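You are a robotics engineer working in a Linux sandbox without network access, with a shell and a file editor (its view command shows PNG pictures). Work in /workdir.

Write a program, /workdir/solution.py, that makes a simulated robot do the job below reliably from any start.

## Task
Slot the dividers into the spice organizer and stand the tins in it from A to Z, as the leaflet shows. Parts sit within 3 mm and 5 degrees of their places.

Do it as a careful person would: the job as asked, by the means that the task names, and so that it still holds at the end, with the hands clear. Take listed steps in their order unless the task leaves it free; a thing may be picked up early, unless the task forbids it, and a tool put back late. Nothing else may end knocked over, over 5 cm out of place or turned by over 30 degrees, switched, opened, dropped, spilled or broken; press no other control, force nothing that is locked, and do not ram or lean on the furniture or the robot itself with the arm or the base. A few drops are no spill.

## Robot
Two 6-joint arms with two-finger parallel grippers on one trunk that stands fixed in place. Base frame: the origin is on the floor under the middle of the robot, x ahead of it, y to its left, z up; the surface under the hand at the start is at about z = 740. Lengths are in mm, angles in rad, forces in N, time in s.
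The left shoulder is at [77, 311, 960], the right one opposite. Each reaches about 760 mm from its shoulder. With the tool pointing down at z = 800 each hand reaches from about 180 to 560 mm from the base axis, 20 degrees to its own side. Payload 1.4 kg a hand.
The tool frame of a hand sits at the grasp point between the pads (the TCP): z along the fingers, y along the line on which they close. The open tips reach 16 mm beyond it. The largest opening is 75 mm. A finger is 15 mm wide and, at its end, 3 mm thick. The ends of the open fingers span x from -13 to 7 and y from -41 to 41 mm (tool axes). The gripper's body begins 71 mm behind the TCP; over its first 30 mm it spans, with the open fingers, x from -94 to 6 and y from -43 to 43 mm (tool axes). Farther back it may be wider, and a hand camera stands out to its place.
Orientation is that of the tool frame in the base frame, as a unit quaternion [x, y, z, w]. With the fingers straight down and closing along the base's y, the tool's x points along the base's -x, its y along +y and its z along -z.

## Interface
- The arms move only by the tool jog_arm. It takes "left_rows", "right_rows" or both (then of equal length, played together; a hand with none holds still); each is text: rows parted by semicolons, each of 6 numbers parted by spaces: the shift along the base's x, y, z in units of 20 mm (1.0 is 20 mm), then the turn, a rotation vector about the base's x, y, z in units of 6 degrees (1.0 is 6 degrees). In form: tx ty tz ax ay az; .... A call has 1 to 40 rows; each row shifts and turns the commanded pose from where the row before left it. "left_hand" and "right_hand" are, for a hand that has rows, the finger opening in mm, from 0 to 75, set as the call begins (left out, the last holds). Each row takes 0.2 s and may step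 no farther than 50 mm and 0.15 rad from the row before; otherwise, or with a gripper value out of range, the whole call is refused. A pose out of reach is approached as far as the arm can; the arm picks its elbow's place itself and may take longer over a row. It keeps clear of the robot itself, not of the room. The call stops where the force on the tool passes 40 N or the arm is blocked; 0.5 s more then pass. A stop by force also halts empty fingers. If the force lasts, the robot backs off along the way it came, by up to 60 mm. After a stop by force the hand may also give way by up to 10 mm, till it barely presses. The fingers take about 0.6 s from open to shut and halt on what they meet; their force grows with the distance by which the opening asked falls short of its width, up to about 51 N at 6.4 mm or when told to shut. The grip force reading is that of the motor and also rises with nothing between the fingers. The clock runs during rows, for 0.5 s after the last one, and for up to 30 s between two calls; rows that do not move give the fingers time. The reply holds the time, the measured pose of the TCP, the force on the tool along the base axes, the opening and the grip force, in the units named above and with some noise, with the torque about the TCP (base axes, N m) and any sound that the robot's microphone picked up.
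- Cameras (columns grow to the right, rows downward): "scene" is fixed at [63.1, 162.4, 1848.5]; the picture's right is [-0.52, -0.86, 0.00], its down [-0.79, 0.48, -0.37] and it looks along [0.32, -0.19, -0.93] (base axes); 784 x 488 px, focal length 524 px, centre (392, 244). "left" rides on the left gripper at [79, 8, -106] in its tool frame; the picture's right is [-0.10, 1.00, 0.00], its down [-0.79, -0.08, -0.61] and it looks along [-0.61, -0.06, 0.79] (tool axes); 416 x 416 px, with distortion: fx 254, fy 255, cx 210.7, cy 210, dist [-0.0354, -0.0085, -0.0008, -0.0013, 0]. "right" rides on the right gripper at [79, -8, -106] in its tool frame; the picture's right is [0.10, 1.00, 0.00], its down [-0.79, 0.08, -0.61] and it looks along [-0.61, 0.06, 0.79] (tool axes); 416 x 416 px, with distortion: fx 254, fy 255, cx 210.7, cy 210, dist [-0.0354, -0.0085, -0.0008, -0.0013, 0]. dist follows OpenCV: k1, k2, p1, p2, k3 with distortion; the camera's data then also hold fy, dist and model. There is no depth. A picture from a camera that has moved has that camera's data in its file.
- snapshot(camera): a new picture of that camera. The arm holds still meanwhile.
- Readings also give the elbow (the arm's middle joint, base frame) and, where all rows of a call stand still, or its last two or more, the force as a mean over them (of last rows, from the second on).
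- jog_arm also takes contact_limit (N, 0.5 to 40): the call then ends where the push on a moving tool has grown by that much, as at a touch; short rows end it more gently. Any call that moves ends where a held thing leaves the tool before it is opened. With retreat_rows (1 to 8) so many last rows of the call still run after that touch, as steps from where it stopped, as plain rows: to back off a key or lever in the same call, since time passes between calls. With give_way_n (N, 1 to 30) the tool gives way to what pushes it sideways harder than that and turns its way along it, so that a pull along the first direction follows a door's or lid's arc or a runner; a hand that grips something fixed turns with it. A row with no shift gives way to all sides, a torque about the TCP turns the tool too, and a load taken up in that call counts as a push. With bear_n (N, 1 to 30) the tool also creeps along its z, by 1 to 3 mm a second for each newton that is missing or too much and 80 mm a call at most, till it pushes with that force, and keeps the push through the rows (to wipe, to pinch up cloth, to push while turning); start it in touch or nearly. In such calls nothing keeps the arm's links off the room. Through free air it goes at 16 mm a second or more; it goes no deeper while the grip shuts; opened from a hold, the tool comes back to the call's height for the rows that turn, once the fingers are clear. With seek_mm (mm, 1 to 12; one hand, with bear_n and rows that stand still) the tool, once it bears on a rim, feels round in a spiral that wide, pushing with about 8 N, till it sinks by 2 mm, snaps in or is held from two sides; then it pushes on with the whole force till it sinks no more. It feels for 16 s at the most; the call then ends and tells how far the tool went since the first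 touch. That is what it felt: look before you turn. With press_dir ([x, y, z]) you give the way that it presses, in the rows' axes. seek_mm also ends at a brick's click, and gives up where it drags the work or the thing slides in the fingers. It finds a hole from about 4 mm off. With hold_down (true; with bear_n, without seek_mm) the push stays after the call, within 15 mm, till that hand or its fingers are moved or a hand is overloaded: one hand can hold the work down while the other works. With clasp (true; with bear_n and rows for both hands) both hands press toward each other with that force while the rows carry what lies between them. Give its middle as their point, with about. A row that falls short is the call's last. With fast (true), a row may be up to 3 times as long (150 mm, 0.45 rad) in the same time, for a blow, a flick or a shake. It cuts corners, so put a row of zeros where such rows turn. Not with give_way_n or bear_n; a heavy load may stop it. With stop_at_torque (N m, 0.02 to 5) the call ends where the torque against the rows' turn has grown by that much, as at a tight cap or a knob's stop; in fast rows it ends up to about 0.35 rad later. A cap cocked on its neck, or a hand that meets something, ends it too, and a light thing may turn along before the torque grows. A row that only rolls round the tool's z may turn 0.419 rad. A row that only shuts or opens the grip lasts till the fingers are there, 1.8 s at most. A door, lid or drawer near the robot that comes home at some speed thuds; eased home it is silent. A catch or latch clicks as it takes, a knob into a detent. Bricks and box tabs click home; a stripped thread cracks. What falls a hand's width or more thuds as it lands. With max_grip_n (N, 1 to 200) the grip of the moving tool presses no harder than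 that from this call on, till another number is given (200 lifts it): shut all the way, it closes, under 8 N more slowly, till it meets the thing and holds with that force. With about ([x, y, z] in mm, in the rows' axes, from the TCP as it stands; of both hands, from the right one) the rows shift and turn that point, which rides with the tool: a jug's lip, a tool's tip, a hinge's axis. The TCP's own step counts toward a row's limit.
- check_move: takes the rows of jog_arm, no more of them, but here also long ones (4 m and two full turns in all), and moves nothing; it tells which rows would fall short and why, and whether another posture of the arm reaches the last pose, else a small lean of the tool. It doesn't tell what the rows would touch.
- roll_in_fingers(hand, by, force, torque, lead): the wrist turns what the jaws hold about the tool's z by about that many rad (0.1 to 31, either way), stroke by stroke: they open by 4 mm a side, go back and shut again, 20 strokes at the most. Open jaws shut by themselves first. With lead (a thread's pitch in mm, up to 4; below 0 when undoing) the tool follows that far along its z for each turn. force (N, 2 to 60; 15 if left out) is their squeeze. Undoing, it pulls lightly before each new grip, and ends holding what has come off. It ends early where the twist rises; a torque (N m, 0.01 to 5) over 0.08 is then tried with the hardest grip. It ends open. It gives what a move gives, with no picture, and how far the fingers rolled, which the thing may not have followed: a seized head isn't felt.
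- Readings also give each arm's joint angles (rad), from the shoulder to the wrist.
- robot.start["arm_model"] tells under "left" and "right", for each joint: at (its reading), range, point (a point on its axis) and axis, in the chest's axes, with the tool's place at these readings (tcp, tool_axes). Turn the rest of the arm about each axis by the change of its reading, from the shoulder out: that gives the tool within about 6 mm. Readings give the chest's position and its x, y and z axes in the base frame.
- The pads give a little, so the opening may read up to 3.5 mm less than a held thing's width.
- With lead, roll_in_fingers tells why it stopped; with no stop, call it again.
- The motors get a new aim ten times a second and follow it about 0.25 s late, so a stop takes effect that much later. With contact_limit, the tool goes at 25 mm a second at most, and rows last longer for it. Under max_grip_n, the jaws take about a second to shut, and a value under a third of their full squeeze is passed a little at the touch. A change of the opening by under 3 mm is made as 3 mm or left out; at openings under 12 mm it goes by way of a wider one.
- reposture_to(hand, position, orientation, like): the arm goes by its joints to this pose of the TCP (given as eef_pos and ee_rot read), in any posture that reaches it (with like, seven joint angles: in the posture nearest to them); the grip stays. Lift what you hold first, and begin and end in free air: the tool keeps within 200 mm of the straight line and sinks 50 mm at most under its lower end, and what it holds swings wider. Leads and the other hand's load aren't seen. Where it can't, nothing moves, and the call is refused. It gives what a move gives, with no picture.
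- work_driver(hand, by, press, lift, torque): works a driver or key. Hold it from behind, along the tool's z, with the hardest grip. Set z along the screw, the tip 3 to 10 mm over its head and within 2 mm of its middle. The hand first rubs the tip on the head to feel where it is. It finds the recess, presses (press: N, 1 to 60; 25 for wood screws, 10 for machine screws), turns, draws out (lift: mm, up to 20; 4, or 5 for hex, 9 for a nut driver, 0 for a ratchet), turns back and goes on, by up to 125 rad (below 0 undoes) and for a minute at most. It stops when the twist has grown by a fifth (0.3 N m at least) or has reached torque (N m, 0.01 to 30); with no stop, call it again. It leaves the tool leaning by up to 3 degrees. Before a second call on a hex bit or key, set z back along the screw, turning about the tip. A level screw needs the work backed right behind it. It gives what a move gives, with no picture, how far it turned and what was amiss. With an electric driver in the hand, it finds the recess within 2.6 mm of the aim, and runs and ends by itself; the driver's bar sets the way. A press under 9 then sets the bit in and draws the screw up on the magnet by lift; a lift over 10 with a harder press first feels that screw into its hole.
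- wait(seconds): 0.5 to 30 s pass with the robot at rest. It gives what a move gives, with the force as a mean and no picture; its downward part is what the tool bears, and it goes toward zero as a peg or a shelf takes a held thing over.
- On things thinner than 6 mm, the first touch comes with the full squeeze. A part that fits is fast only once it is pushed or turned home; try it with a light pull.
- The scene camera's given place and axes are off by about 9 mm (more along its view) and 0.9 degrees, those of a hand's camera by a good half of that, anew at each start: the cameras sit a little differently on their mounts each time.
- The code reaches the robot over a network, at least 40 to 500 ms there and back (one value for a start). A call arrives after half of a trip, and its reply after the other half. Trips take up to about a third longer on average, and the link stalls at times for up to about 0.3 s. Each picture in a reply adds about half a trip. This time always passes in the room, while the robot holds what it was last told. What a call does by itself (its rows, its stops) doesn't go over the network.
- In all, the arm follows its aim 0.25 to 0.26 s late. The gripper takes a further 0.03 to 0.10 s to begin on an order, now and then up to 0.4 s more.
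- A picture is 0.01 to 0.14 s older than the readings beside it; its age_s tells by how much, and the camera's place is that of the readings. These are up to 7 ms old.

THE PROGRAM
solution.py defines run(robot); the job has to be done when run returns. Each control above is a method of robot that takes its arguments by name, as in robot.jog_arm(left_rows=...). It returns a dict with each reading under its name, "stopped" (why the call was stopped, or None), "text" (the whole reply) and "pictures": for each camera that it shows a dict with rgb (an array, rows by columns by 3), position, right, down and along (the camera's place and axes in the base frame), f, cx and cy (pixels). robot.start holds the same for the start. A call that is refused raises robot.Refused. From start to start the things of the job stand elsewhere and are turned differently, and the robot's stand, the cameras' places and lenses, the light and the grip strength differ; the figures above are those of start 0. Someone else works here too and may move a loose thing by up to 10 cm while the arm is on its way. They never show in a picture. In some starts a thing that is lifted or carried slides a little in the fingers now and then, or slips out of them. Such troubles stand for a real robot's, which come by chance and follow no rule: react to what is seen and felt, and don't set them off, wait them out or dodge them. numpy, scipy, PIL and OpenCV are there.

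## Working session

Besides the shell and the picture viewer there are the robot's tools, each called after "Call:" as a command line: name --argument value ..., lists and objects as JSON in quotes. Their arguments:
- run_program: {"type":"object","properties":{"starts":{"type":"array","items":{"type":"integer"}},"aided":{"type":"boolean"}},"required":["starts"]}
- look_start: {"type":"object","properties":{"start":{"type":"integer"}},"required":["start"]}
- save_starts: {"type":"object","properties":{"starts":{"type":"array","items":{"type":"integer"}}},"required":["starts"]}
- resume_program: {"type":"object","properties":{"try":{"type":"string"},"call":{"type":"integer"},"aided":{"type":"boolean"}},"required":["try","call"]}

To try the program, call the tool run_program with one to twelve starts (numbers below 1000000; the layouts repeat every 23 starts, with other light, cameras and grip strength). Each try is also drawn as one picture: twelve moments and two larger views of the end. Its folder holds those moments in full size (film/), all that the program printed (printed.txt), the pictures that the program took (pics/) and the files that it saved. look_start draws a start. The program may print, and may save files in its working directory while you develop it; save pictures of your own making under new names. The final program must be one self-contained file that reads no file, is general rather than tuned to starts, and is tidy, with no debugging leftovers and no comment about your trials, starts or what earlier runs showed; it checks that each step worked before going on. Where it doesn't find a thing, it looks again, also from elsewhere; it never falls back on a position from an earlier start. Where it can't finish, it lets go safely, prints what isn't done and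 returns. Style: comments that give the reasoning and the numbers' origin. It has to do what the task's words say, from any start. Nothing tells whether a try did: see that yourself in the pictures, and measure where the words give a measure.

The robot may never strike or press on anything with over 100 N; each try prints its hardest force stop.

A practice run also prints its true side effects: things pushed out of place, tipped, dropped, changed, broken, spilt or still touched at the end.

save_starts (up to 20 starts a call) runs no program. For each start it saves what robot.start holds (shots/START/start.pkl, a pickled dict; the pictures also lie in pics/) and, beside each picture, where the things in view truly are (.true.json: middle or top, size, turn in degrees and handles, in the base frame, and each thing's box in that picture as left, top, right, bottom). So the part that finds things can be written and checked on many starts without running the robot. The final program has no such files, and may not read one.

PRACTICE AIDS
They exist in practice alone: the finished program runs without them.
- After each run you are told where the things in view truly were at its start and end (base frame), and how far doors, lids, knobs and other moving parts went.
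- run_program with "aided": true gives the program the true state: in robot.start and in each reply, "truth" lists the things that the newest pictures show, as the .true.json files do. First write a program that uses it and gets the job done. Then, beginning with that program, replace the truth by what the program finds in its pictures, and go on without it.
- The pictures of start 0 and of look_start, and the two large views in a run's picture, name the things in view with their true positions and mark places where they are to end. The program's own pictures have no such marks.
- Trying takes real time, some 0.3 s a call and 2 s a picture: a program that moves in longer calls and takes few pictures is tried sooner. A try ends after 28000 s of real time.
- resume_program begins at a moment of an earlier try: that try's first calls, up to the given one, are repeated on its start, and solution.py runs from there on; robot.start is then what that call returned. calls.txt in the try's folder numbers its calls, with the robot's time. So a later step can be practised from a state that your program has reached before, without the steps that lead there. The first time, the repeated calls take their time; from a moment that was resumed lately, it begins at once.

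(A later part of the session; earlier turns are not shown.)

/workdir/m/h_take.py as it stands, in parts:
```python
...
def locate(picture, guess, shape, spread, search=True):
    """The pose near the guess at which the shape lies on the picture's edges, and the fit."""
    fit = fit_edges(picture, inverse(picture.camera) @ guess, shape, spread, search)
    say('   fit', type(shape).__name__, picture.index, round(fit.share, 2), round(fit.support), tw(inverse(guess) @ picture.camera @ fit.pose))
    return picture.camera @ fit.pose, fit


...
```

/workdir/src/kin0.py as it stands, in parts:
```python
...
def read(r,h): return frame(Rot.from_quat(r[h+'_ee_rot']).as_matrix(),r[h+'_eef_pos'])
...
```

```bash
cd /workdir && cat m/e_tins.py m/f_plan.py m/g_motion.py
```

```text
def edge_maps(picture, directions=8):
    """For each direction across an edge, a map of how clearly there is such an edge, from 0 to 1."""
    smooth = cv2.GaussianBlur(picture.rgb, (0, 0), 0.8)
    scale = 8 * (cv2.blur(smooth.mean(2), (7, 7)) + 15)[..., None]
    across, down = (cv2.Sobel(smooth, -1, *order) / scale for order in ((1, 0), (0, 1)))
    slopes = np.array([np.linalg.norm(np.cos(a) * across + np.sin(a) * down, axis=2)
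                       for a in np.arange(directions) * np.pi / directions], np.float32)
    clear = np.clip((slopes - np.roll(slopes, directions // 2, 0) - 0.008) / 0.05, 0, 1)
    return np.array([cv2.GaussianBlur(layer, (0, 0), 0.8) for layer in clear])


def tin_candidates(picture, most=22):
    """The places on the table at which the outline of a standing tin lies best on the picture's edges."""
    maps, eye = edge_maps(picture), picture.camera[:3, 3]
    height, width = picture.covered.shape
    grid = np.stack(np.meshgrid(np.arange(0.0, width, 2), np.arange(0.0, height, 2)), -1)
    lids = picture.on_level(grid, TABLE_Z + TRAY_FLOOR / 2 + TIN_HEIGHT)
    wanted = picture.shows(grid) & on_table(lids) & (np.linalg.norm(lids - eye, axis=-1) < 600)
    lids, scores = lids[wanted][:, None], np.zeros(wanted.shape, np.float32)
    toward = np.arctan2(*np.moveaxis(eye[:2] - lids[..., :2], -1, 0)[::-1])
    # The lid's rim, both sides, and the near half of the foot, with angles counted from the way to the eye.
    angles = np.r_[np.arange(0, 360, 24), [-87] * 3, [87] * 3, -60, -20, 20, 60] * DEG
    depths = np.r_[np.zeros(15), 15, 35, 55, 15, 35, 55, np.full(4, TIN_HEIGHT)]
    points = lids + ring(TinShape.RADIUS, -depths, toward + angles)
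    upright = (depths > 0) & (depths < TIN_HEIGHT)
    pixels = picture.pixels_of(points)
    along = picture.pixels_of(points + ring(1.0 - upright, upright, toward + angles + np.pi / 2)) - pixels
    layer = np.rint(np.arctan2(along[..., 0], -along[..., 1]) * len(maps) / np.pi).astype(int) % len(maps)
    shown = picture.shows(pixels)
    column, row = np.moveaxis(np.rint(pixels).astype(int), -1, 0) * shown
    scores[wanted] = (maps[layer, row, column] * shown).sum(1) / (shown.sum(1) + 5)
    peaks = np.argwhere((scores == maximum_filter(scores, 7)) & (scores > 0.15))
    peaks = peaks[np.argsort(-scores[tuple(peaks.T)])[:most]]
    return [pose(*at[:2], TABLE_Z + TRAY_FLOOR / 2) for at in picture.on_level(grid[tuple(peaks.T)], TABLE_Z + TRAY_FLOOR / 2 + TIN_HEIGHT)]


# The tins from A to Z, as the leaflet lists them. For each: its two colour ratios, then the logarithms
# of how much lighter the print is than the lid, and the lid's lightest part than the tin's side.
SPICES = {"anise": (-0.35, -0.44, 0.6, 1.0), "basil": (-0.42, 0.48, 0.76, 1.2), "chili": (0.88, 0.06, 0.73, 1.1),
          "dill": (-0.7, -0.02, 0.63, 0.9), "fennel": (0.01, -0.01, -0.75, 0.4), "ginger": (0.15, 1.05, -0.85, 0.4),
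          "mace": (0.4, -0.18, -0.9, 0.4), "nutmeg": (0.32, 0.23, 1.0, 1.3), "oregano": (-0.02, -0.05, 0.47, 0.85),
          "pepper": (-0.01, -0.03, 1.3, 1.55), "sumac": (0.33, -0.6, 0.68, 1.1), "turmeric": (0.55, 0.65, -0.55, 0.45)}
LID = np.array([(x, y, TIN_HEIGHT) for x, y in product(np.arange(-16, 17, 1.6), repeat=2) if np.hypot(x, y) < 16])


def read_tin(picture, place):
    """For each spice, how well a tin at this place matches it, from 0 to 1."""
    known = np.array(list(SPICES.values()))

    def hue_misfit(ratios):
        """Glare and blur weaken a colour but keep its hue."""
        strong = np.linalg.norm(known[:, :2], axis=1)
        fade = np.clip(known[:, :2] @ ratios / strong ** 2, 0.65, 1.2)
        return (np.linalg.norm(ratios - fade[:, None] * known[:, :2], axis=1) / (0.06 + 0.1 * strong)) ** 2

    lid = colours_at(picture, apply(place, LID))
    count = len(lid)
    if count < 0.6 * len(LID):
        return np.zeros(len(SPICES))
    # Most of a lid is plain. Sorted by brightness, the plain part lies at one end and the print at the other.
    lid = lid[np.argsort(lid.mean(1))]
    lightest = lid[-count // 16:].mean() + 6
    if lid[count // 20].mean() + lid[-count // 20].mean() < 2 * lid[count // 2].mean():
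        lid = lid[::-1]
    plain = lid[count // 10:count * 4 // 10].mean(0)
    contrast = np.log((lid[-count // 16:].mean() + 6) / (plain.mean() + 6))
    misfit = hue_misfit(colour_ratios(plain)) + (np.log(np.maximum(contrast / known[:, 2], 0.1)) / 0.4) ** 2
    # Above its label the side is plain too; light from the room makes it a little warmer than the lid.
    eye = apply(inverse(place), picture.camera[:3, 3]) - [0, 0, TIN_HEIGHT]
    band = ring(TIN_RADIUS, np.array([48, 57, 60, 63, 66])[:, None], np.arctan2(eye[1], eye[0]) + np.linspace(-1, 1, 11))
    side = colours_at(picture, apply(place, band))
    if len(side) > 15 and np.hypot(*eye[:2]) > TIN_RADIUS + 0.25 * eye[2]:
        side = np.median(side, 0)
        misfit += hue_misfit(colour_ratios(side) - [0.03, 0.06])
        misfit += ((np.log(lightest / (side.mean() + 6)) - known[:, 3]) / 0.22) ** 2
    else:
        misfit *= 1.5
    return (1 + misfit / 10) ** -3


@dataclass
class Sighting:
    pose: np.ndarray
    weight: float                # grows with how large the tin is in the pictures
    votes: np.ndarray            # for each spice


def sight_tins(picture):
    """All that looks like a standing tin in one picture."""
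    found = []
    for guess in tin_candidates(picture):
        fit = fit_edges(picture, inverse(picture.camera) @ guess, TIN_SHAPE, spread_of((3, 3, 1.5), 0.2), reaches=(4, 2, 2))
        place = pose(*(picture.camera @ fit.pose)[:3, 3])
        clear = np.clip((fit.share - 0.18) / 0.25, 0, 1) * min(1, fit.support / 25)
        found.append(Sighting(place, (400 / np.linalg.norm(fit.pose[:3, 3])) ** 3, clear * read_tin(picture, place)))
    return found


def merged(pictures, sightings):
    """Join the sightings (a list for each picture) of one place; a picture that shows it without a tin counts against."""
    left = sorted(((s, k) for k, found in enumerate(sightings) for s in found), key=lambda e: -e[0].votes.max())
    joined = []
    while left and left[0][0].votes.max() > 0.03:
        first = left[0][0].pose[:3, 3]
        group = {k: s for s, k in left[::-1] if np.linalg.norm(s.pose[:3, 3] - first) < 18}.values()
        left = [(s, k) for s, k in left if np.linalg.norm(s.pose[:3, 3] - first) > 1.6 * TIN_RADIUS]
        middle = np.average([s.pose[:3, 3] for s in group], 0, [s.weight * s.votes.max() + 1e-9 for s in group])
        lid = (middle + ring(TIN_RADIUS, TIN_HEIGHT, TinShape.ROUND))
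        chances = sum((400 / np.linalg.norm(middle - p.camera[:3, 3])) ** 3 for p in pictures if p.shows(p.pixels_of(lid)).all())
        weight = sum(s.weight for s in group)
        joined.append(Sighting(pose(*middle), weight, sum(s.weight * s.votes for s in group) / (max(chances, weight) + 0.3)))
    return joined


def find_tins(pictures, names=tuple(SPICES), least=0.1):
    """The pose of each of these tins that the pictures show. No two spices can take the same tin."""
    sightings = merged(pictures, [sight_tins(picture) for picture in pictures])
    votes = np.reshape([s.votes for s in sightings], (-1, len(SPICES)))[:, [list(SPICES).index(name) for name in names]]
    return {names[name]: (sightings[at].pose, votes[at, name], np.sort(votes[:, name])[-2:][0], np.sort(sightings[at].votes)[-2])
            for at, name in zip(*linear_sum_assignment(-votes)) if votes[at, name] > least}


# ---------------------------------------------------------------- what stands where, and room for the hand

@dataclass(eq=False)
class Part:
    name: str
    shape: object
    pose: np.ndarray = None      # None while it is not known where it is
    home: np.ndarray = None      # its place in the organizer's frame, once it sits there


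@dataclass
class Solid:
    """An upright block with rounded corners; the pose is that of the middle of its foot."""
    pose: np.ndarray
    half: np.ndarray
    height: float
    rounding: float = 0.0

    def distance(self, points):
        local = apply(inverse(self.pose), points)
        x, y = np.moveaxis(np.abs(local[..., :2]) - self.half + self.rounding, -1, 0)
        aside = np.hypot(np.maximum(x, 0), np.maximum(y, 0)) + np.minimum(np.maximum(x, y), 0) - self.rounding
        above = local[..., 2] - self.height
        return np.hypot(np.maximum(aside, 0), np.maximum(above, 0)) + np.minimum(np.maximum(aside, above), 0)


# The deck on which the arms stand, as far as check_move keeps a hand away from it.
DECK = Solid(pose(z=TABLE_Z), np.array([150.0, 430.0]), 107.0)


@dataclass
class Bench:
    """All that is known to stand on the table."""
    box: np.ndarray = None
    parts: list = field(default_factory=list)
    fixtures: list = field(default_factory=list)

    def move_box(self, place):
        self.box = pose(*place[:2, 3], TABLE_Z) @ turn("z", heading_of(place))
        for part in self.parts:
            if part.home is not None:
                part.pose = self.box @ part.home

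    def solids(self, but=()):
        solids = [Solid(part.pose, part.shape.half, part.shape.height, part.shape.rounding)
                  for part in self.parts if part not in but and part.pose is not None]
        if self.box is not None:
            wall = (BOX_WALL + GROOVE_DEPTH) / 2
            for axis, side in product(np.eye(2), (1, -1)):
                solids.append(Solid(self.box @ pose(*side * axis * (BOX_HALF - wall)), np.where(axis, wall, BOX_HALF), BOX_RIM))
        return solids + self.fixtures + [DECK]


def hand_spheres(opening):
    """Spheres (x, y, z, radius) in the tool frame that outline fingers, body and camera, as the other hand sees them."""
    spheres = [(85, 8, -116, 14), (85, -8, -116, 14), (50, 0, -116, 12), (-44, 0, -140, 40), (-44, 0, -220, 45)]
    spheres += [(x, y, -85, 16) for x in (-80, -44, -8) for y in (-35, 0, 35)]
    for z in np.arange(16, -57, -6):
        front = np.interp(-z, -FINGER_INNER[:, 2], FINGER_INNER[:, 0]) - max(0, -40 - z)
        thickness = np.interp(-z, -FINGER_OUTER[:3, 2], FINGER_OUTER[:3, 1])
        spheres += [(x, side * (opening / 2 + out), z, 0)
                    for x in np.linspace(front, 5.5, 4) for out in (0, thickness) for side in (1, -1)]
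    return np.array(spheres, float)


def clearance(tools, spheres, solids):
    """For each pose of a stack, the smallest gap between the spheres and the solids or a tray's rim."""
    centres = apply(tools, spheres[:, :3])
    gaps = centres[..., 2] - TABLE_Z - TRAY_FLOOR
    low, high = centres.reshape(-1, 3).min(0) - 80, centres.reshape(-1, 3).max(0) + 80
    for solid in solids:
        if np.linalg.norm(solid.pose[:2, 3] - np.clip(solid.pose[:3, 3], low, high)[:2]) < np.linalg.norm(solid.half):
            gaps = np.minimum(gaps, solid.distance(centres))
    return (gaps - spheres[:, 3]).min(-1)


LINK_RADIUS = 50.0


def links_of(hand, tool):
    """An endlessly tall block round the arm's links: they lie in the upright plane through shoulder and wrist."""
    span = (tool @ inverse(WRIST_TO_TOOL))[:2, 3] - shoulder(hand)[:2]
    middle = pose(*shoulder(hand)[:2] + span / 2, TABLE_Z) @ turn("z", np.arctan2(span[1], span[0]))
    return Solid(middle, np.array([np.linalg.norm(span) / 2 + LINK_RADIUS, LINK_RADIUS]), np.inf, LINK_RADIUS)


def arm_clearance(hand, tools, spheres, solids):
    """The same as clearance, and also between the arm's links and whatever is endlessly tall."""
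    wrists = (tools @ inverse(WRIST_TO_TOOL))[..., None, :3, 3]
    links = wrists + np.linspace(0, 0.7, 8)[:, None] * (shoulder(hand) - wrists)
    gaps = [solid.distance(links).min(-1) - LINK_RADIUS for solid in solids if solid.height == np.inf]
    return np.min([clearance(tools, spheres, solids), *gaps], 0)


def posture_cost(arm, tools):
    """Low where the joints are far from their limits and the wrist is straight; endless out of reach."""
    joints = arm.joints_for(tools)
    room = joint_room(joints)
    cost = 3 * np.exp(-np.maximum(room, 0) / 0.12) + 0.3 * joints[..., 4] ** 2 + 0.15 * joints[..., 5] ** 2
    return np.where(room > 0.04, cost, np.inf)


def grip_costs(arm, place, yaws, grips, opening, solids, moves=()):
    """For each grip on a thing at this place, the cost of the best of the yaws, and the place turned by that yaw.

    The arm has to reach the thing there, above it, and after each of the moves in the thing's frame.
    All things stand on the table and the hand comes from above, so its lowest pose is the tightest.
    """
    places = place @ turn("z", yaws)
    tools = places[:, None] @ grips
    costs = np.max([posture_cost(arm, places[:, None] @ move @ grips) for move in (pose(), pose(z=60), *moves)], 0)
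    fine = np.isfinite(costs)
    if fine.any():
        gaps = clearance(tools[fine], hand_spheres(opening), solids)
        costs[fine] += np.where(gaps > 1, 5 * np.exp(-np.maximum(gaps, 0) / 5), np.inf)
    return costs.min(0), places[costs.argmin(0)]


SIGHT = np.array([-np.sin(20 * DEG), 0, np.cos(20 * DEG)])      # the middle of the view that the gripper leaves free


def viewpoint(arm, point, distance, yaw, lean, solids, margin=20):
    """The free tool pose nearest to the one that shows the point from this distance, yaw and lean."""
    further, turned, leans = np.meshgrid(np.arange(0, 161, 20), np.arange(-90, 91, 10) * DEG, np.arange(0, 61, 7.5) * DEG)
    hands = hand_pose(np.zeros(3), yaw + turned, leans)
    aimed = arm.mount[:3, 3] + (distance + further)[..., None] * SIGHT
    tools = pose(*np.moveaxis(point - (hands[..., :3, :3] @ aimed[..., None])[..., 0], -1, 0)) @ hands
    costs = posture_cost(arm, tools) + (further / 50) ** 2 + (turned / (20 * DEG)) ** 2 + ((leans - lean) / (20 * DEG)) ** 2
    for best in np.argsort(costs, axis=None)[:np.isfinite(costs).sum()]:
        tool = tools.reshape(-1, 4, 4)[best]
        spheres = hand_spheres(75)
        lowest = (apply(tool, spheres[:, :3])[:, 2] - spheres[:, 3]).min()
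        if lowest > CRUISE_Z and arm_clearance(arm.hand, tool, spheres, solids) > margin:
            return tool
    return None


# ---------------------------------------------------------------- moving an arm

class Trouble(Exception):
    """A step did not go as planned; the caller looks again and decides what to do."""


def between(start, end, shift_step, turn_step=4 * DEG):
    """Poses on the straight way from start (left out) to end."""
    shift, rotation = end[:3, 3] - start[:3, 3], to_twist(inverse(start) @ end)[3:]
    count = int(max(1, np.ceil(np.linalg.norm(shift) / shift_step), np.ceil(np.linalg.norm(rotation) / turn_step)))
    return [pose(*shift * k) @ start @ from_twist(np.r_[0, 0, 0, rotation * k]) for k in np.linspace(0, 1, count + 1)[1:]]


class Arm(Calibration):
    """One arm. All poses are true ones; the calibration turns them into what the motors are told."""

    def __init__(self, robot, hand, bench):
        super().__init__(hand)
        self.robot, self.bench, self.reply = robot, bench, robot.start
        self.command = self.reading          # rows count from the last command, not from the reading
        self.part, self.held = None, None    # what the hand holds, and its pose in the tool frame
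        self.other = None                    # the other arm

    @property
    def reading(self):
        return frame(Rotation.from_quat(self.reply[self.hand + "_ee_rot"]).as_matrix(), self.reply[self.hand + "_eef_pos"])

    @property
    def tool(self):
        """Where the tool has got to."""
        return self.tool_at(joints_for(self.hand, self.reading))

    @property
    def aim(self):
        """Where the tool was last told to be."""
        return self.tool_at(joints_for(self.hand, self.command))

    @property
    def opening(self):
        return self.reply[self.hand + "_gripper_width"]

    @property
    def force(self):
        return np.array(self.reply[self.hand + "_force"])

    def look(self):
        return Picture(self, self.robot.snapshot(camera=self.hand)["pictures"][self.hand], self.opening)

    def play(self, path, rest=2, opening=None, touching=False, **options):
        """Go through a list of joint readings, then rest for some rows. Tells why it stopped early, if it did.

        In free air the next move counts from where the tool came to rest. While it is touching something
        it counts from the command, so that the soft joints keep up their push.
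        """
        if not np.isfinite(path).all():
            raise Trouble(f"the {self.hand} arm cannot reach")
        commands = [self.command] + [forward(self.hand, joints) for joints in path]
        commands += commands[-1:] * rest
        if opening is not None:
            options[self.hand + "_hand"] = float(opening)
        for first in range(0, len(commands) - 1, 40):
            part = commands[first:first + 41]
            rows = [np.r_[(b[:3, 3] - a[:3, 3]) / 20, to_twist(b @ inverse(a))[3:] / (6 * DEG)]
                    for a, b in zip(part, part[1:])]
            text = "; ".join(" ".join(f"{value:.5f}" for value in row) for row in rows)
            self.reply = self.robot.jog_arm(**{self.hand + "_rows": text}, **options)
            stopped = self.reply["stopped"] or ("out of reach" in self.reply["text"] and "out of reach")
            if stopped:
                break
        self.command = commands[-1] if touching and not stopped else self.reading
        return stopped

    def line(self, stops, step):
        return [self.joints_for(at) for a, b in zip(stops, stops[1:]) for at in between(a, b, step)]

    def arc(self, start, goal):
        """The way on which all joints turn evenly, so that none leaves its range; it starts and ends softly."""
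        start, end = self.joints_for(start), self.joints_for(goal)
        if not np.isfinite([start, end]).all():
            raise Trouble(f"the {self.hand} arm cannot reach")
        for count in range(1, 200):
            share = np.linspace(0, 1, count + 1)[:, None]
            path = start + (end - start) * (share - np.sin(2 * np.pi * share) / (3 * np.pi))
            tools = forward(self.hand, path)
            steps = np.abs([to_twist(inverse(a) @ b) for a, b in zip(tools, tools[1:])])
            if np.linalg.norm(steps[:, :3], axis=1).max() < 40 and np.linalg.norm(steps[:, 3:], axis=1).max() < 0.14:
                return list(path[1:])

    def slide(self, *goals, step=15.0, **options):
        """Go to each of the tool poses in a straight line."""
        return self.play(self.line([self.aim, *goals], step), **options)

    def settle(self, goal, step=8.0, tolerance=0.7):
        """Go to a pose in free air, and make up for what the joints' friction leaves over."""
        for _ in range(3):
            self.slide(goal, step=step)
            if np.linalg.norm((self.tool - goal)[:3, 3]) < tolerance:
                break

    def grip(self, opening, **options):
        return self.play([], rest=5, opening=opening, **options)

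    def spheres(self):
        """The outline of the hand and of what it holds."""
        spheres = hand_spheres(self.opening)
        if self.part is not None:
            (length, width), height = self.part.shape.half, self.part.shape.height
            points = list(product(np.linspace(-length, length, int(length / 12) + 2), (-width, width), (0, height)))
            spheres = np.vstack([spheres, np.c_[apply(self.held, points), np.zeros(len(points))]])
        return spheres

    def obstacles(self, but=None):
        """What stands on the table, and endlessly tall blocks round the other arm, its hand and its load."""
        tool, spheres = self.other.tool, self.other.spheres()
        upright = pose(*tool[:2, 3], TABLE_Z) @ turn("z", yaw_of(tool))
        centres = apply(inverse(upright) @ tool, spheres[:, :3])[:, :2]
        low, high = (centres - spheres[:, 3:]).min(0), (centres + spheres[:, 3:]).max(0)
        hand = Solid(upright @ pose(*(low + high) / 2), (high - low) / 2, np.inf, 30.0)
        return self.bench.solids(but=(but, self.part, self.other.part)) + [hand, links_of(self.other.hand, tool)]

    def raised(self, tool, extra=0.0):
        """The pose above this one in which hand and load pass over all tins."""
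        spheres = self.spheres()
        lowest = (apply(tool, spheres[:, :3])[:, 2] - spheres[:, 3]).min()
        return pose(z=max(0, CRUISE_Z + extra - lowest)) @ tool

    def drawn_in(self, tool, radius):
        """The pose turned upright and drawn back towards the shoulder, short of the leaflet."""
        out = tool[:2, 3] - shoulder(self.hand)[:2]
        heading = np.arctan2(out[1], out[0])
        yaw = heading + np.clip(wrapped(yaw_of(tool) - heading), -1.2, 1.2)
        place = shoulder(self.hand)[:2] + out * min(1, radius / np.linalg.norm(out))
        return self.raised(hand_pose([*place, tool[2, 3]], yaw, 0.6 * np.arccos(-tool[2, 2])), 25)

    def travel(self, goal, **options):
        """Go up, over and down to a tool pose, by the first of a few routes that keeps clear of everything."""
        start, solids, routes = self.aim, self.obstacles(), []
        for extra, radius in ((0, None), (25, None), (50, None), (0, 440), (0, 360), (0, 280)):
            stops = [self.raised(start, extra), self.raised(goal, extra)]
            if radius:
                stops[1:1] = self.drawn_in(start, radius), self.drawn_in(goal, radius)
            if joint_room(self.joints_for(np.array(stops[1:]))).min() < 0 or np.isnan(self.joints_for(stops[0])).any():
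                continue
            over = [joints for a, b in zip(stops, stops[1:]) for joints in self.arc(a, b)]
            tools = np.array([self.tool_at(joints) for joints in over])
            routes.append((arm_clearance(self.hand, tools, self.spheres(), solids).min(), stops, over))
            if routes[-1][0] > 14:
                break
        if not routes or max(route[0] for route in routes) < 2:
            raise Trouble(f"no free way for the {self.hand} arm")
        _, stops, over = max(routes, key=lambda route: route[0])
        stopped = self.play(self.line([start, stops[0]], 20) + over + self.line([stops[-1], goal], 15), rest=3, **options)
        if stopped:
            raise Trouble(f"the {self.hand} arm was stopped on its way: {stopped}")

    def polar(self, radius, inward, z, lean):
        """A tool pose that faces away from the shoulder; inward is its heading towards the other arm, in degrees."""
        yaw = -SIDE[self.hand] * inward * DEG
        position = shoulder(self.hand) * [1, 1, 0] + [radius * np.cos(yaw), radius * np.sin(yaw), z]
        return hand_pose(position, yaw, lean * DEG)

    def park(self):
        """Wait at the robot's side, out of the other arm's way."""
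        rest = self.polar(250, -45, 970, 0)
        if np.linalg.norm((self.tool - rest)[:3, 3]) > 30:
            self.travel(rest)

    def view(self, point, distance, yaw, lean):
        """A picture of the point from about this distance and direction; None if the arm cannot get there."""
        tool = viewpoint(self, point, distance, yaw, lean, self.obstacles())
        if tool is None:
            return None
        self.travel(tool)
        return self.look()
```

```bash
cd /workdir && cat m/h_take.py m/i_divider.py m/z_dev.py x4.py dv.py t38.py t27.py
```

```text
# ---------------------------------------------------------------- taking a part and letting it go

PAD = np.array([-3.0, 0.0, 6.0])         # the middle of a finger's pad in the tool frame


def grip_at(x, z, lean):
    """The tool's pose in a part's frame that puts the pads' middle at this point, with the camera on the +x side."""
    return hand_pose([x, 0, z], np.pi, lean * DEG) @ pose(*-PAD)


def locate(picture, guess, shape, spread, search=True):
    """The pose near the guess at which the shape lies on the picture's edges, and the fit."""
    fit = fit_edges(picture, inverse(picture.camera) @ guess, shape, spread, search)
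    say('   fit', type(shape).__name__, picture.index, round(fit.share, 2), round(fit.support), tw(inverse(guess) @ picture.camera @ fit.pose))
    return picture.camera @ fit.pose, fit


def filled(picture, place, shape):
    """The share of the shape's inside that has its colour."""
    pixels = picture.pixels_of(apply(place, shape.core))[None]
    shown = picture.shows(pixels)
    return shape.likeness(picture.sample(pixels))[shown].sum() / (shown.sum() + 1)


def box_shape(bench):
    """The organizer with what sits in it."""
    contents = []
    for part in bench.parts:
        if part.home is not None:
            corners = apply(part.home, corners_of((*-part.shape.half, 0), (*part.shape.half, part.shape.height)))
            contents.append((corners.min(0), corners.max(0)))
    return BoxShape(contents)


def locate_box(picture, bench, shift=3.0):
    """The organizer's pose as this picture has it, small tilts included: they make up for the arm's errors."""
    box, fit = locate(picture, bench.box, box_shape(bench), spread_of((shift, shift, 2), (0.5, 0.5, shift / 4)))
    if fit.share < 0.2 or fit.support < 30:
        raise Trouble("the organizer is not where it was")
    return box


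def look_past_load(arm):
    """A picture in which what the hand holds is left out."""
    picture = arm.look()
    picture.cover_part(arm.part.shape, picture.tool @ arm.held)
    return picture


def take(arm, part, grip, opening):
    """Grasp a standing part and lift it. Its pose has to be turned so that the grip fits it."""
    arm.travel(arm.raised(pose(z=45) @ part.pose @ grip), opening=opening)
    for spread, search in ((spread_of((5, 4, 2), (0.4, 0.4, 2)), True), (spread_of(2, (0.4, 0.4, 1)), False)):
        picture = arm.look()
        found, fit = locate(picture, part.pose, part.shape, spread, search)
        say('   filled', filled(picture, found, part.shape))
        if fit.share < 0.25 or filled(picture, found, part.shape) < 0.4:
            raise Trouble(f"{part.name} is not where it was")
        part.pose = levelled(found)
        if search:
            arm.slide(pose(z=35) @ part.pose @ grip, rest=0)
            if arm.slide(part.pose @ grip, step=8, rest=3) == "out of reach":
                # The robot keeps the hand off its own deck; the open jaws leave room to stand a little aside.
                arm.slide(pose(x=4) @ arm.aim, pose(x=4) @ part.pose @ grip, step=8, rest=3)
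    # The jaws centre the part and turn it square; the rest stays as it was seen.
    seen = to_twist(inverse(part.pose) @ arm.tool @ inverse(grip))
    say('  at grasp', seen * [1, 1, 1, 57.3, 57.3, 57.3])
    arm.grip(0)
    if abs(arm.opening - 2 * part.shape.half[1] + 1) > 3:
        arm.grip(opening)
        raise Trouble(f"the fingers missed {part.name}")
    arm.part, arm.held = part, inverse(from_twist(seen * [1, 0, 1, 0, 1, 0]) @ grip)
    arm.slide(pose(z=14) @ arm.aim, step=3, rest=0, touching=True)
    arm.slide(arm.raised(arm.aim))
    say('  lifted', arm.opening, arm.force)


def let_go(arm, opening):
    """Take the push off, open, and rise out of the way."""
    arm.slide(arm.tool, step=3, rest=0)
    arm.grip(opening)
    arm.part = arm.held = None
    arm.slide(arm.raised(arm.aim), step=12)


# ---------------------------------------------------------------- slotting the dividers in

SLOT_DEPTH = BOX_RIM - BOX_FLOOR


def threading(half):
    """The stops of a divider on its way into the grooves: those for the first end, and those for the second.

    The grooves leave 0.3 mm of play, less than the arm can aim. But it gives way by 1 to 3 mm for each
    newton, so each end is pressed on the wall and wiped over its groove, at a slant so that one edge
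    catches. A stop gives the first end's lower corner (x from the groove's back, y from its middle, z
    from the rim), then the divider's yaw, tilt and roll in degrees. A corner inside the wood means a push.
    """
    wide = 1 + (half - SHORT_HALF) / 220         # the farther from the wrist, the more an end lags
    degree = 2 * half * DEG                      # how far one degree moves the second end
    first = [(-2.8, -3 * wide, 3, 4, 5, 7),                  # hover beside the groove,
             (-2.8, -3 * wide, -2.5, 4, 5, 7),               # land on the rim
             (-2.8, 7 * wide, -3, 6, 5, 7),                  # and wipe across.
             (1, 7 * wide, -4, 6, 5, 3),                     # If it has slipped off inwards, bear on the wall
             (1, -8 * wide, -4, 5.5, 5, 3),                  # and wipe back.
             (3, -1, -4, 2.5, 5, 3),
             (4, 0, -4, 4 * wide / degree, 8 / degree, 3)]   # At the groove's back, the second end is over its lips.
    second = [first[-1],
              (4, 0, -5, 4 * wide / degree, (3 - wide) / degree, 5),
              (4, 0, -5, -8 * wide / degree, (3 - wide) / degree, 5),
              (2, 0, -6, -2 / degree, 0, 1),
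              (0.5, 0, -8, 0, 0, 0)]
    return np.array(first, float), np.array(second, float)


def over_slot(half, stop):
    """A divider's pose in its slot's frame at one of those stops."""
    (x, y, z), (yaw, tilt, roll) = stop[:3], stop[3:] * DEG
    return pose(half + x, y, SLOT_DEPTH + z) @ turn("z", yaw) @ turn("y", tilt) @ turn("x", -roll) @ pose(-half)


def wipe(arm, slot, stops):
    """Lead the held divider through the stops, its ends moving by 1.5 mm a row at most."""
    half, rows = arm.part.shape.half[0], []
    for a, b in zip(stops, stops[1:]):
        way = max(np.abs(b - a).max(), np.abs(b - a)[3:5].max() * half * DEG)
        rows += list(np.linspace(a, b, int(way / 1.5) + 2)[1:])
    stopped = arm.play([arm.joints_for(slot @ over_slot(half, row) @ inverse(arm.held)) for row in rows],
                       rest=0, touching=True)
    return not stopped


def gauge(arm, doubt):
    """Measure how the divider sits in the fingers, and return the organizer's pose.

    The hand's own camera looks along the divider and tells only where it is sideways. The other hand's
    camera looks at its face and tells the rest. Both see the organizer, which ties them together.
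    """
    own, side, shape, tool = look_past_load(arm), arm.other.look(), arm.part.shape, arm.tool
    box = locate_box(own, arm.bench)
    arm.bench.move_box(box)
    side.cover_part(shape, tool @ arm.held)
    side.cover_hand(tool, arm.opening)
    seen_tool = locate_box(side, arm.bench) @ inverse(box) @ tool
    side.develop()
    side.cover_hand(seen_tool, arm.opening, sides=[np.sign(apply(inverse(tool), side.camera[:3, 3])[1])])
    pad = apply(inverse(arm.held), PAD)
    sliding = adjoint(pose(*pad)) @ spread_of((doubt, 0.2, doubt), (0.1, doubt * 40 / shape.half[0], 0.05))
    found, fit = locate(side, seen_tool @ arm.held, shape, sliding)
    say('   filled', filled(side, found, shape))
    own.covered[:] = 0
    found, _ = locate(own, tool @ inverse(seen_tool) @ found, HeldDividerShape(shape, pad[0]),
                      spread_of((0.1, 0.4, 0.1), (0.3, 0.05, 0.3)), search=False)
    arm.held = inverse(tool) @ found
    return box


def corners_in(arm, slot):
    """Where the lower corners of both ends are: along the slot and across it from their places, and over the rim."""
    ends = np.outer([1, -1], [arm.part.shape.half[0], 0, 0])
    seen = apply(inverse(slot) @ arm.tool @ arm.held, ends) - ends - [0, 0, SLOT_DEPTH]
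    say('  ends', seen.ravel().round(1), 'F', slot[:3, :3].T @ arm.force, 'held', tw(inverse(arm.held))[[0, 2]], round(np.arcsin(arm.held[2, 0]) / DEG, 1))
    return seen


def push_home(arm, slot):
    """Slide the threaded divider down to the floor, rocking it a little where it binds."""
    for depth in (18, 30, SLOT_DEPTH + 5):
        for rocking in range(3):
            level = slot @ pose(z=SLOT_DEPTH - depth)
            rocks = [pose(x, y) @ turn("x", y * DEG) for x, y in ((2, 2), (-2, 2), (-2, -2), (2, -2))] * (rocking > 0)
            arm.slide(*[level @ rock @ inverse(arm.held) for rock in (*rocks, pose())], step=3, touching=True)
            height = (inverse(slot) @ arm.tool @ arm.held)[2, 3]
            say('  depth', depth, rocking, round(height, 1), arm.force)
            if height < max(SLOT_DEPTH - depth + 4, 1.5):
                break
        else:
            return False
    return True


def thread(arm, home):
    """One attempt to get both ends into their grooves and the divider down on the floor."""
    half = arm.part.shape.half[0]
    first, second = threading(half)
    arm.slide(gauge(arm, 3) @ home @ pose(z=4) @ over_slot(half, first[0]) @ inverse(arm.held), step=5)
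    slot = gauge(arm, 1) @ home
    corners_in(arm, slot)
    arm.slide(slot @ over_slot(half, first[0]) @ inverse(arm.held), step=2, rest=0, touching=True)
    if wipe(arm, slot, first):
        slot = gauge(arm, 2) @ home
        x, _, z = corners_in(arm, slot)[0]
        if x > -2 and z < -2 and wipe(arm, slot, second):
            slot = gauge(arm, 2) @ home
            if corners_in(arm, slot)[:, 2].max() < -3 and push_home(arm, slot):
                return True
    arm.slide(arm.tool, pose(z=12) @ arm.tool, slot @ pose(z=SLOT_DEPTH + 18) @ inverse(arm.held), step=4)
    return False


def divider_grip(arm, part, home):
    """The best grip, with the part's pose and its place in the organizer each turned to fit it."""
    bench, half = arm.bench, part.shape.half[0]
    # A short divider is best held by its middle. The long one is held between two of the short ones.
    offsets = (0, 15, 28) if half == SHORT_HALF else (-22, -27, -32, 23, 28, 33)
    offsets, leans = np.array(list(product(offsets, range(0, 46, 5)))).T
    grips = np.array([grip_at(x, 25, lean) for x, lean in zip(offsets, leans)])
    ends, solids = np.array([0, np.pi]), bench.solids(but=[part])
    moves = [over_slot(half, stop) for stops in threading(half) for stop in stops]
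    taking, starts = grip_costs(arm, part.pose, ends, grips, 20, solids)
    placing, goals = grip_costs(arm, bench.box @ home, ends, grips, 14, solids, moves)
    costs = taking + placing + np.abs(offsets) / 10 + ((leans - 10) / 25) ** 2
    best = costs.argmin()
    say('PLAN', part.name, offsets[best], leans[best], costs[best])
    if not np.isfinite(costs[best]):
        raise Trouble(f"there is no room to grip {part.name}")
    return grips[best], starts[best], inverse(bench.box) @ goals[best]


def post_watcher(arm, slot, margin):
    """Bring the other hand to where its camera looks at the held divider's face."""
    watcher, middle = arm.other, slot[:3, 3] + [0, 0, SLOT_DEPTH + 5]
    outward = np.arctan2(*(middle - shoulder(watcher.hand))[1::-1])
    facing = outward + wrapped(heading_of(slot) + np.pi / 2 - outward, np.pi)
    tool = viewpoint(watcher, middle, 270 + 0.3 * arm.part.shape.half[0], facing, 25 * DEG, watcher.obstacles(), margin)
    if tool is None:
        raise Trouble("the other hand cannot get a view of the divider")
    say('watch', round(yaw_of(tool) / DEG), round(facing / DEG), round(np.arccos(-tool[2, 2]) / DEG), round(np.linalg.norm((tool @ arm.other.mount)[:3, 3] - middle)))
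    watcher.travel(tool, opening=75)


def slot_in(arm, part, home):
    bench = arm.bench
    grip, part.pose, home = divider_grip(arm, part, home)
    take(arm, part, grip, 20)
    arm.travel(bench.box @ home @ pose(z=SLOT_DEPTH + 18) @ inverse(arm.held))
    for attempt in range(6):
        if attempt % 2 == 0:
            post_watcher(arm, bench.box @ home, 25 + 5 * attempt)
        ok = thread(arm, home)
        say('RESULT', part.name, attempt, ok)
        if ok:
            break
    else:
        raise Trouble(f"{part.name} does not go in")
    let_go(arm, 14)
    part.home = home
    bench.move_box(bench.box)


# ================================================================ development only
import pickle, time, sys
np.set_printoptions(precision=2, suppress=True, linewidth=170)
LOG = []
def say(*a):
    with open("log.txt", "a") as f: print(*a, file=f)
def tw(T): return to_twist(T) * [1, 1, 1, 57.3, 57.3, 57.3]
def tpose(t): return pose(t['centre'][0], t['centre'][1], t['foot_top_z'][0]) @ turn('z', t['yaw'] * DEG)
def look(self, tag=""):
    r = self.robot.snapshot(camera=self.hand); tag = tag or sys._getframe(1).f_code.co_name
    p = Picture(self, r["pictures"][self.hand], self.opening)
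    p.truth = r.get("truth"); p.index = len(LOG)
    LOG.append(dict(hand=self.hand, data=r["pictures"][self.hand], opening=self.opening, truth=r.get("truth"), tag=tag, held=self.held, box=self.bench.box,
                    cal=(self.values.copy(), self.base.copy(), self.white.copy(), self.box_guess.copy())))
    return p
Arm.look = look
def save_log(): pickle.dump(LOG, open("log.pkl", "wb"))
_play = Arm.play
CALLS = []
def play(self, path, rest=2, opening=None, touching=False, **options):
    want = forward(self.hand, path[-1]) if len(path) and np.isfinite(path).all() else self.command
    out = _play(self, path, rest, opening, touching, **options)
    lag = self.reading[:3, 3] - want[:3, 3]; ang = np.linalg.norm(to_twist(inverse(want) @ self.reading)[3:]) / DEG
    text = " | ".join(l for l in self.reply["text"].splitlines() if not l.startswith(("clock", "left_", "right_", "chest", "truth", "left joints", "right joints")))
    f = sys._getframe(1)
    while f.f_code.co_name in ("slide", "grip", "settle"): f = f.f_back
    with open("moves.txt", "a") as o: print(f"{self.reply['clock']:.0f}", self.hand[0], f.f_code.co_name, len(path), "T" if touching else "", "lag", lag.round(1), round(ang, 1), "F", self.force, "w", self.opening, out or "", text[:300], file=o)
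    return out
Arm.play = play
class Counting:
    def __init__(self, robot): self._r, self.n, self.start, self.Refused = robot, 0, robot.start, robot.Refused
    def __getattr__(self, name):
        f = getattr(self._r, name)
        def call(**kw):
            self.n += 1
            return f(**kw)
        return call
def checkpoint(arms, note=""):
    a = arms["left"]; bench = a.bench
    st = dict(arms={h: {k: getattr(x, k) for k in ("values", "covariance", "base", "white", "box_guess", "command", "held")} | dict(part=bench.parts.index(x.part) if x.part else None) for h, x in arms.items()},
              box=bench.box, parts=[(p.name, p.pose, p.home) for p in bench.parts], fixtures=[(s.pose, s.half, s.height, s.rounding) for s in bench.fixtures])
    pickle.dump(st, open(f"cp{a.robot.n}.pkl", "wb")); say("CHECKPOINT", a.robot.n, note)
def restore(robot, file):
    st = pickle.load(open(file, "rb")); bench = Bench(); bench.box = st["box"]
    bench.parts = [Part(n, shape_of(n), p, h) for n, p, h in st["parts"]]; bench.fixtures = [Solid(*f) for f in st["fixtures"]]
    arms = {h: Arm(robot, h, bench) for h in SIDE}; arms["left"].other, arms["right"].other = arms["right"], arms["left"]
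    for h, x in arms.items():
        d = dict(st["arms"][h]); k = d.pop("part"); x.__dict__.update(d); x.part = None if k is None else bench.parts[k]
    return bench, arms
SPY=True
class TinStub:
    half=np.array([20.,20.]);height=70.;rounding=20.
def shape_of(n): return LONG_SHAPE if 'long' in n else SHORT_SHAPE if 'short' in n else TinStub
def calibrate(a):
    P=[]
    for v in ((190,-30,1000,0),(190,30,1000,0),(330,28,1020,10),(430,22,1020,25),(430,-2,1020,25),(330,-22,1020,10)):
        a.travel(a.polar(*v));P.append(a.look('survey'))
    a.learn_white(P);[p.develop() for p in P];a.learn_fingers(P);[p.develop() for p in P]
    G=[guess_box(p) for p in P];order=np.argsort([-g[0] for g in G]);a.box_guess=G[order[0]][1]
    for k in order:
        if G[k][0]>130: a.learn_box(P[k])
    c=a.box[:3,3]+[0,0,40];rad=np.arctan2(*(c-shoulder(a.hand))[1::-1])
    for dy,lean,d in ((-50,0,240),(50,0,260),(0,30,240),(70,25,230),(-60,20,240)):
        p=a.view(c,d,rad+dy*DEG,lean*DEG)
        if p is not None: say('cal',a.learn_box(p),a.box_fits[-1][1].share);P.append(p)
    return P
def truth_parts(truths):
    T={}
    for t in truths: T[(t['name'],tuple(np.round(np.array(t['centre'])/8)) if 'short' in t['name'] else 0)]=t
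    return list(T.values())
def run(robot):
    try: main(Counting(robot))
    except Trouble as e: say('TROUBLE',e)
    finally: save_log()
def prepare(robot,hands):
    bench=Bench();arms={h:Arm(robot,h,bench) for h in SIDE};P=[]
    arms['left'].other,arms['right'].other=arms['right'],arms['left']
    for a in arms.values(): a.park()
    for h in hands:
        P+=calibrate(arms[h])
        if h!=hands[-1]: arms[h].park()
    T=truth_parts(robot.start['truth']+[t for p in P for t in p.truth]);O=tpose(T[0])
    for h in hands:
        a=arms[h];B=a.box
        if abs(wrapped(heading_of(B)-heading_of(O)))>1.5: B=B@turn('z',np.pi)
        a.base=O@inverse(B)
    bench.box=O
    for t in T[1:]: bench.parts.append(Part(t['name'],TinStub if 'tin' in t['name'] else LONG_SHAPE if 'long' in t['name'] else SHORT_SHAPE,tpose(t)))
    return bench,arms
def dividers(bench,arms):
    homes=sorted([pose(g,0,BOX_FLOOR)@turn('z',np.pi/2) for g in GROOVES],key=lambda h:-(bench.box@h)[1,3])
    for part,home in zip([p for p in bench.parts if 'short' in p.name]+[p for p in bench.parts if 'long' in p.name],homes+[pose(z=BOX_FLOOR)]):
        if part.home is not None: continue
        if 'long' in part.name: arms['left'].park()
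        checkpoint(arms,part.name)
        slot_in(arms['right'],part,home)
    arms['left'].park();arms['right'].park();checkpoint(arms,'done')
def main(robot):
    dividers(*prepare(robot,['left','right']))
import os;os.environ['OPENBLAS_NUM_THREADS']='1'
import glob,pickle,sys,time
for f in sorted(glob.glob('/workdir/m/[a-y]_*.py')): exec(compile(open(f).read(),f,'exec'))
np.set_printoptions(precision=2,suppress=True,linewidth=190)
cv2.setNumThreads(1)
from sv import survey
def big(p,s=1,g=1): return cv2.resize((255*(np.clip(p.rgb[...,::-1],0,255)/255)**g).astype(np.uint8),None,fx=s,fy=s,interpolation=cv2.INTER_CUBIC)
def dots(im,uv,s=1,col=(0,255,0),r=10):
    for u in np.reshape(uv,(-1,2)):
        if abs(u).max()<3000: cv2.circle(im,(int((u[0]+.5)*s*16-8),int((u[1]+.5)*s*16-8)),r,col,-1,cv2.LINE_AA,4)
def show(im,p,T,shape,s=1,col=(0,255,0),r=10): dots(im,p.project(apply(T,shape.edges(inverse(T)[:3,3])[:,0])),s,col,r)
def txt(im,t,at=(4,16)): cv2.putText(im,str(t),at,0,.5,(0,0,0),3);cv2.putText(im,str(t),at,0,.5,(0,255,255),1)
def grid(ims,n,name='s'):
    ims=list(ims)
    while len(ims)%n: ims.append(np.zeros_like(ims[0]))
    cv2.imwrite(f'/workdir/v/{name}.png',np.vstack([np.hstack(ims[i:i+n]) for i in range(0,len(ims),n)]))
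def tw(T): return to_twist(T)*[1,1,1,57.3,57.3,57.3]
def tpose(t): return pose(t['centre'][0],t['centre'][1],t['foot_top_z'][0])@turn('z',t['yaw']*DEG)
def calibrated(i):
    st,V,T=survey(i);C=pickle.load(open('/workdir/cal.pkl','rb'))[i];A={};P={}
    for h in C:
        c=A[h]=Calibration(h);c.values,c.base,c.white,c.box_guess=C[h]
        P[h]=[Picture(c,p,r[h+'_gripper_width']) for cam,p,r in V if cam==h]
    return A,P,T
def load(run):
    d=glob.glob(f'/workdir/runs/{run}*')[0];out=[]
    for e in pickle.load(open(d+'/log.pkl','rb')):
        c=Calibration(e['hand']);c.values,c.base,c.white,c.box_guess=e['cal']
        p=Picture(c,e['data'],e['opening']);p.truth=e['truth'];p.tag=e['tag'];p.e=e;out.append(p)
    return out
SAID=[]
def say(*a): SAID.append(a)
class TinStub: half=np.array([20.,20.]);height=70.;rounding=20.
def shape_of(n): return LONG_SHAPE if 'long' in n else SHORT_SHAPE if 'short' in n else TinStub
def world(i):
    T=survey(23+i)[2];bench=Bench();bench.box=tpose(T[0])
    bench.parts=[Part(t['name'],shape_of(t['name']),tpose(t)) for t in T[1:]]
    A={h:Calibration(h) for h in SIDE}
    for a in A.values(): a.bench=bench
    return bench,A
def tpl(): pass
from dv import *
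from multiprocessing import Pool
def one(i):
    A,P,T=calibrated(i);P=P['left']+P['right'];t0=time.time();F=find_leaflet(P);s=np.linspace(0,1,25)
    pts=apply(F@LeafletShape.LEAN,[(0,u*210,v*297) for k in s for u,v in ((2*k-1,0),(2*k-1,1),(-1,k),(1,k))])
    p=max(P,key=lambda p:p.shows(p.pixels_of(pts)).sum());im=big(p);dots(im,p.pixels_of(pts),r=24);txt(im,i)
    B=tpose(T[0]);plate_side(P,B);v=SAID[-1][1]
    g,d=plain_table(P);m=cv2.cvtColor(np.clip((d>0)*90+(d>30)*160,0,255).astype(np.uint8),cv2.COLOR_GRAY2BGR)[::-1,::-1]
    return f'{i} {v:.2f}',np.vstack([cv2.resize(im,(208,208),interpolation=cv2.INTER_AREA),cv2.resize(m,(208,108),interpolation=cv2.INTER_AREA)])
if __name__=='__main__':
    R=Pool(2).map(one,range(23,46));print(' | '.join(r[0] for r in R));grid([r[1] for r in R],8)
from dv import *
class R:
    start={h+'_ee_rot':[0,1,0,0] for h in SIDE}|{h+'_eef_pos':[260,460*SIDE[h],970] for h in SIDE}|{h+'_gripper_width':75 for h in SIDE}
def put(a,T,w):
    a.reply=dict(a.reply);a.reply[a.hand+'_ee_rot']=Rotation.from_matrix(T[:3,:3]).as_quat();a.reply[a.hand+'_eef_pos']=T[:3,3];a.reply[a.hand+'_gripper_width']=w;a.command=T
def arms_for(bench):
    A={h:Arm(R,h,bench) for h in SIDE};A['left'].other,A['right'].other=A['right'],A['left'];return A
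if __name__=='__main__':
  Arm.travel=lambda *a,**k:None
  for i in range(23):
    bench,_=world(i);A=arms_for(bench);a=A['right'];out=[]
    homes=sorted([pose(g,0,BOX_FLOOR)@turn('z',np.pi/2) for g in GROOVES],key=lambda h:-(bench.box@h)[1,3])
    for part,home in zip(sorted([p for p in bench.parts if 'short' in p.name],key=lambda p:p.pose[0,3])+[p for p in bench.parts if 'long' in p.name],homes+[pose(z=BOX_FLOOR)]):
        try:
            g,_,h=divider_grip(a,part,home);a.part=part;a.held=inverse(g);put(a,bench.box@h@pose(z=58)@g,4)
            post_watcher(a,bench.box@h,25);s=SAID[-1];out.append(f'{wrapped(s[1]-s[2],360):.0f}/{s[3]}/{s[4]}')
        except Trouble as e: out.append(str(e)[:14])
        part.home=home;bench.move_box(bench.box)
    print(i,'  '.join(out))
```

```bash
cd /workdir && python3 - <<'E'
s=open('m/h_take.py').read()
a=s.index('def locate(picture');b=s.index('def filled')
open('m/h_take.py','w').write(s[:a]+s[b:])
E
time python3 t38.py; cat sv.py; ls; ls runs | tail -40
```

```text
23 -0.29 | 24 -0.31 | 25 -0.26 | 26 -0.92 | 27 -0.36 | 28 -0.34 | 29 -0.07 | 30 -0.24 | 31 -0.15 | 32 -0.10 | 33 -0.21 | 34 -0.02 | 35 -0.73 | 36 -0.09 | 37 -0.30 | 38 -0.56 | 39 -0.21 | 40 -0.30 | 41 -0.59 | 42 -0.71 | 43 -0.05 | 44 -0.37 | 45 -0.26
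import pickle,glob,numpy as np
def survey(i):
    st,log=pickle.load(open(glob.glob(f'runs/00[89]_start{i}/log.pkl')[0],'rb'))
    T={}
    for t in st['truth']+[t for e in log for t in e[3].get('truth',[])]: T[(t['name'],tuple(np.round(np.array(t['centre'])/8)) if 'short' in t['name'] else 0)]=t
    return st,[(e[1],e[3]['pictures'][e[1]],e[2]) for e in log if e[0]=='snap'],list(T.values())
cal.pkl
cands.pkl
dv.py
ed.py
fits.pkl
fits2.pkl
hd.py
lay.py
layouts.pkl
lg.sh
m
m_old1
mk.sh
pics
pv.py
runs
shots
solution.py
src
start0
sv.py
t1.py
t10.py
t11.py
t12.py
t13.py
t14.py
t15.py
t16.py
t17.py
t18.py
t19.py
t2.py
t20.py
t21.py
t22.py
t23.py
t24.py
t25.py
t26.py
t27.py
t28.py
t29.py
t3.py
t30.py
t31.py
t32.py
t33.py
t34.py
t35.py
t36.py
t37.py
t38.py
t4.py
t5.py
t6.py
t7.py
t8.py
t9.py
tr.py
v
x1.py
x2.py
x3.py
x4.py
x5.py
x6.py
x7.py
z.py
008_start31
008_start32
008_start33
008_start34
009_start35
009_start36
009_start37
009_start38
009_start39
009_start40
009_start41
009_start42
009_start43
009_start44
009_start45
010_start0
011_start0
012_start0
013_start0
014_start0
015_start0
016_start0
017_start0
018_start0
019_start0
020_start0
021_start0
022_start0
022_start10
022_start14
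023_start0
023_start10
023_start14
024_start10
025_start10
026_start10
027_start0
027_start10
028_start0
028_start10
real	0m8.999s
user	0m14.980s
sys	0m1.669s
```

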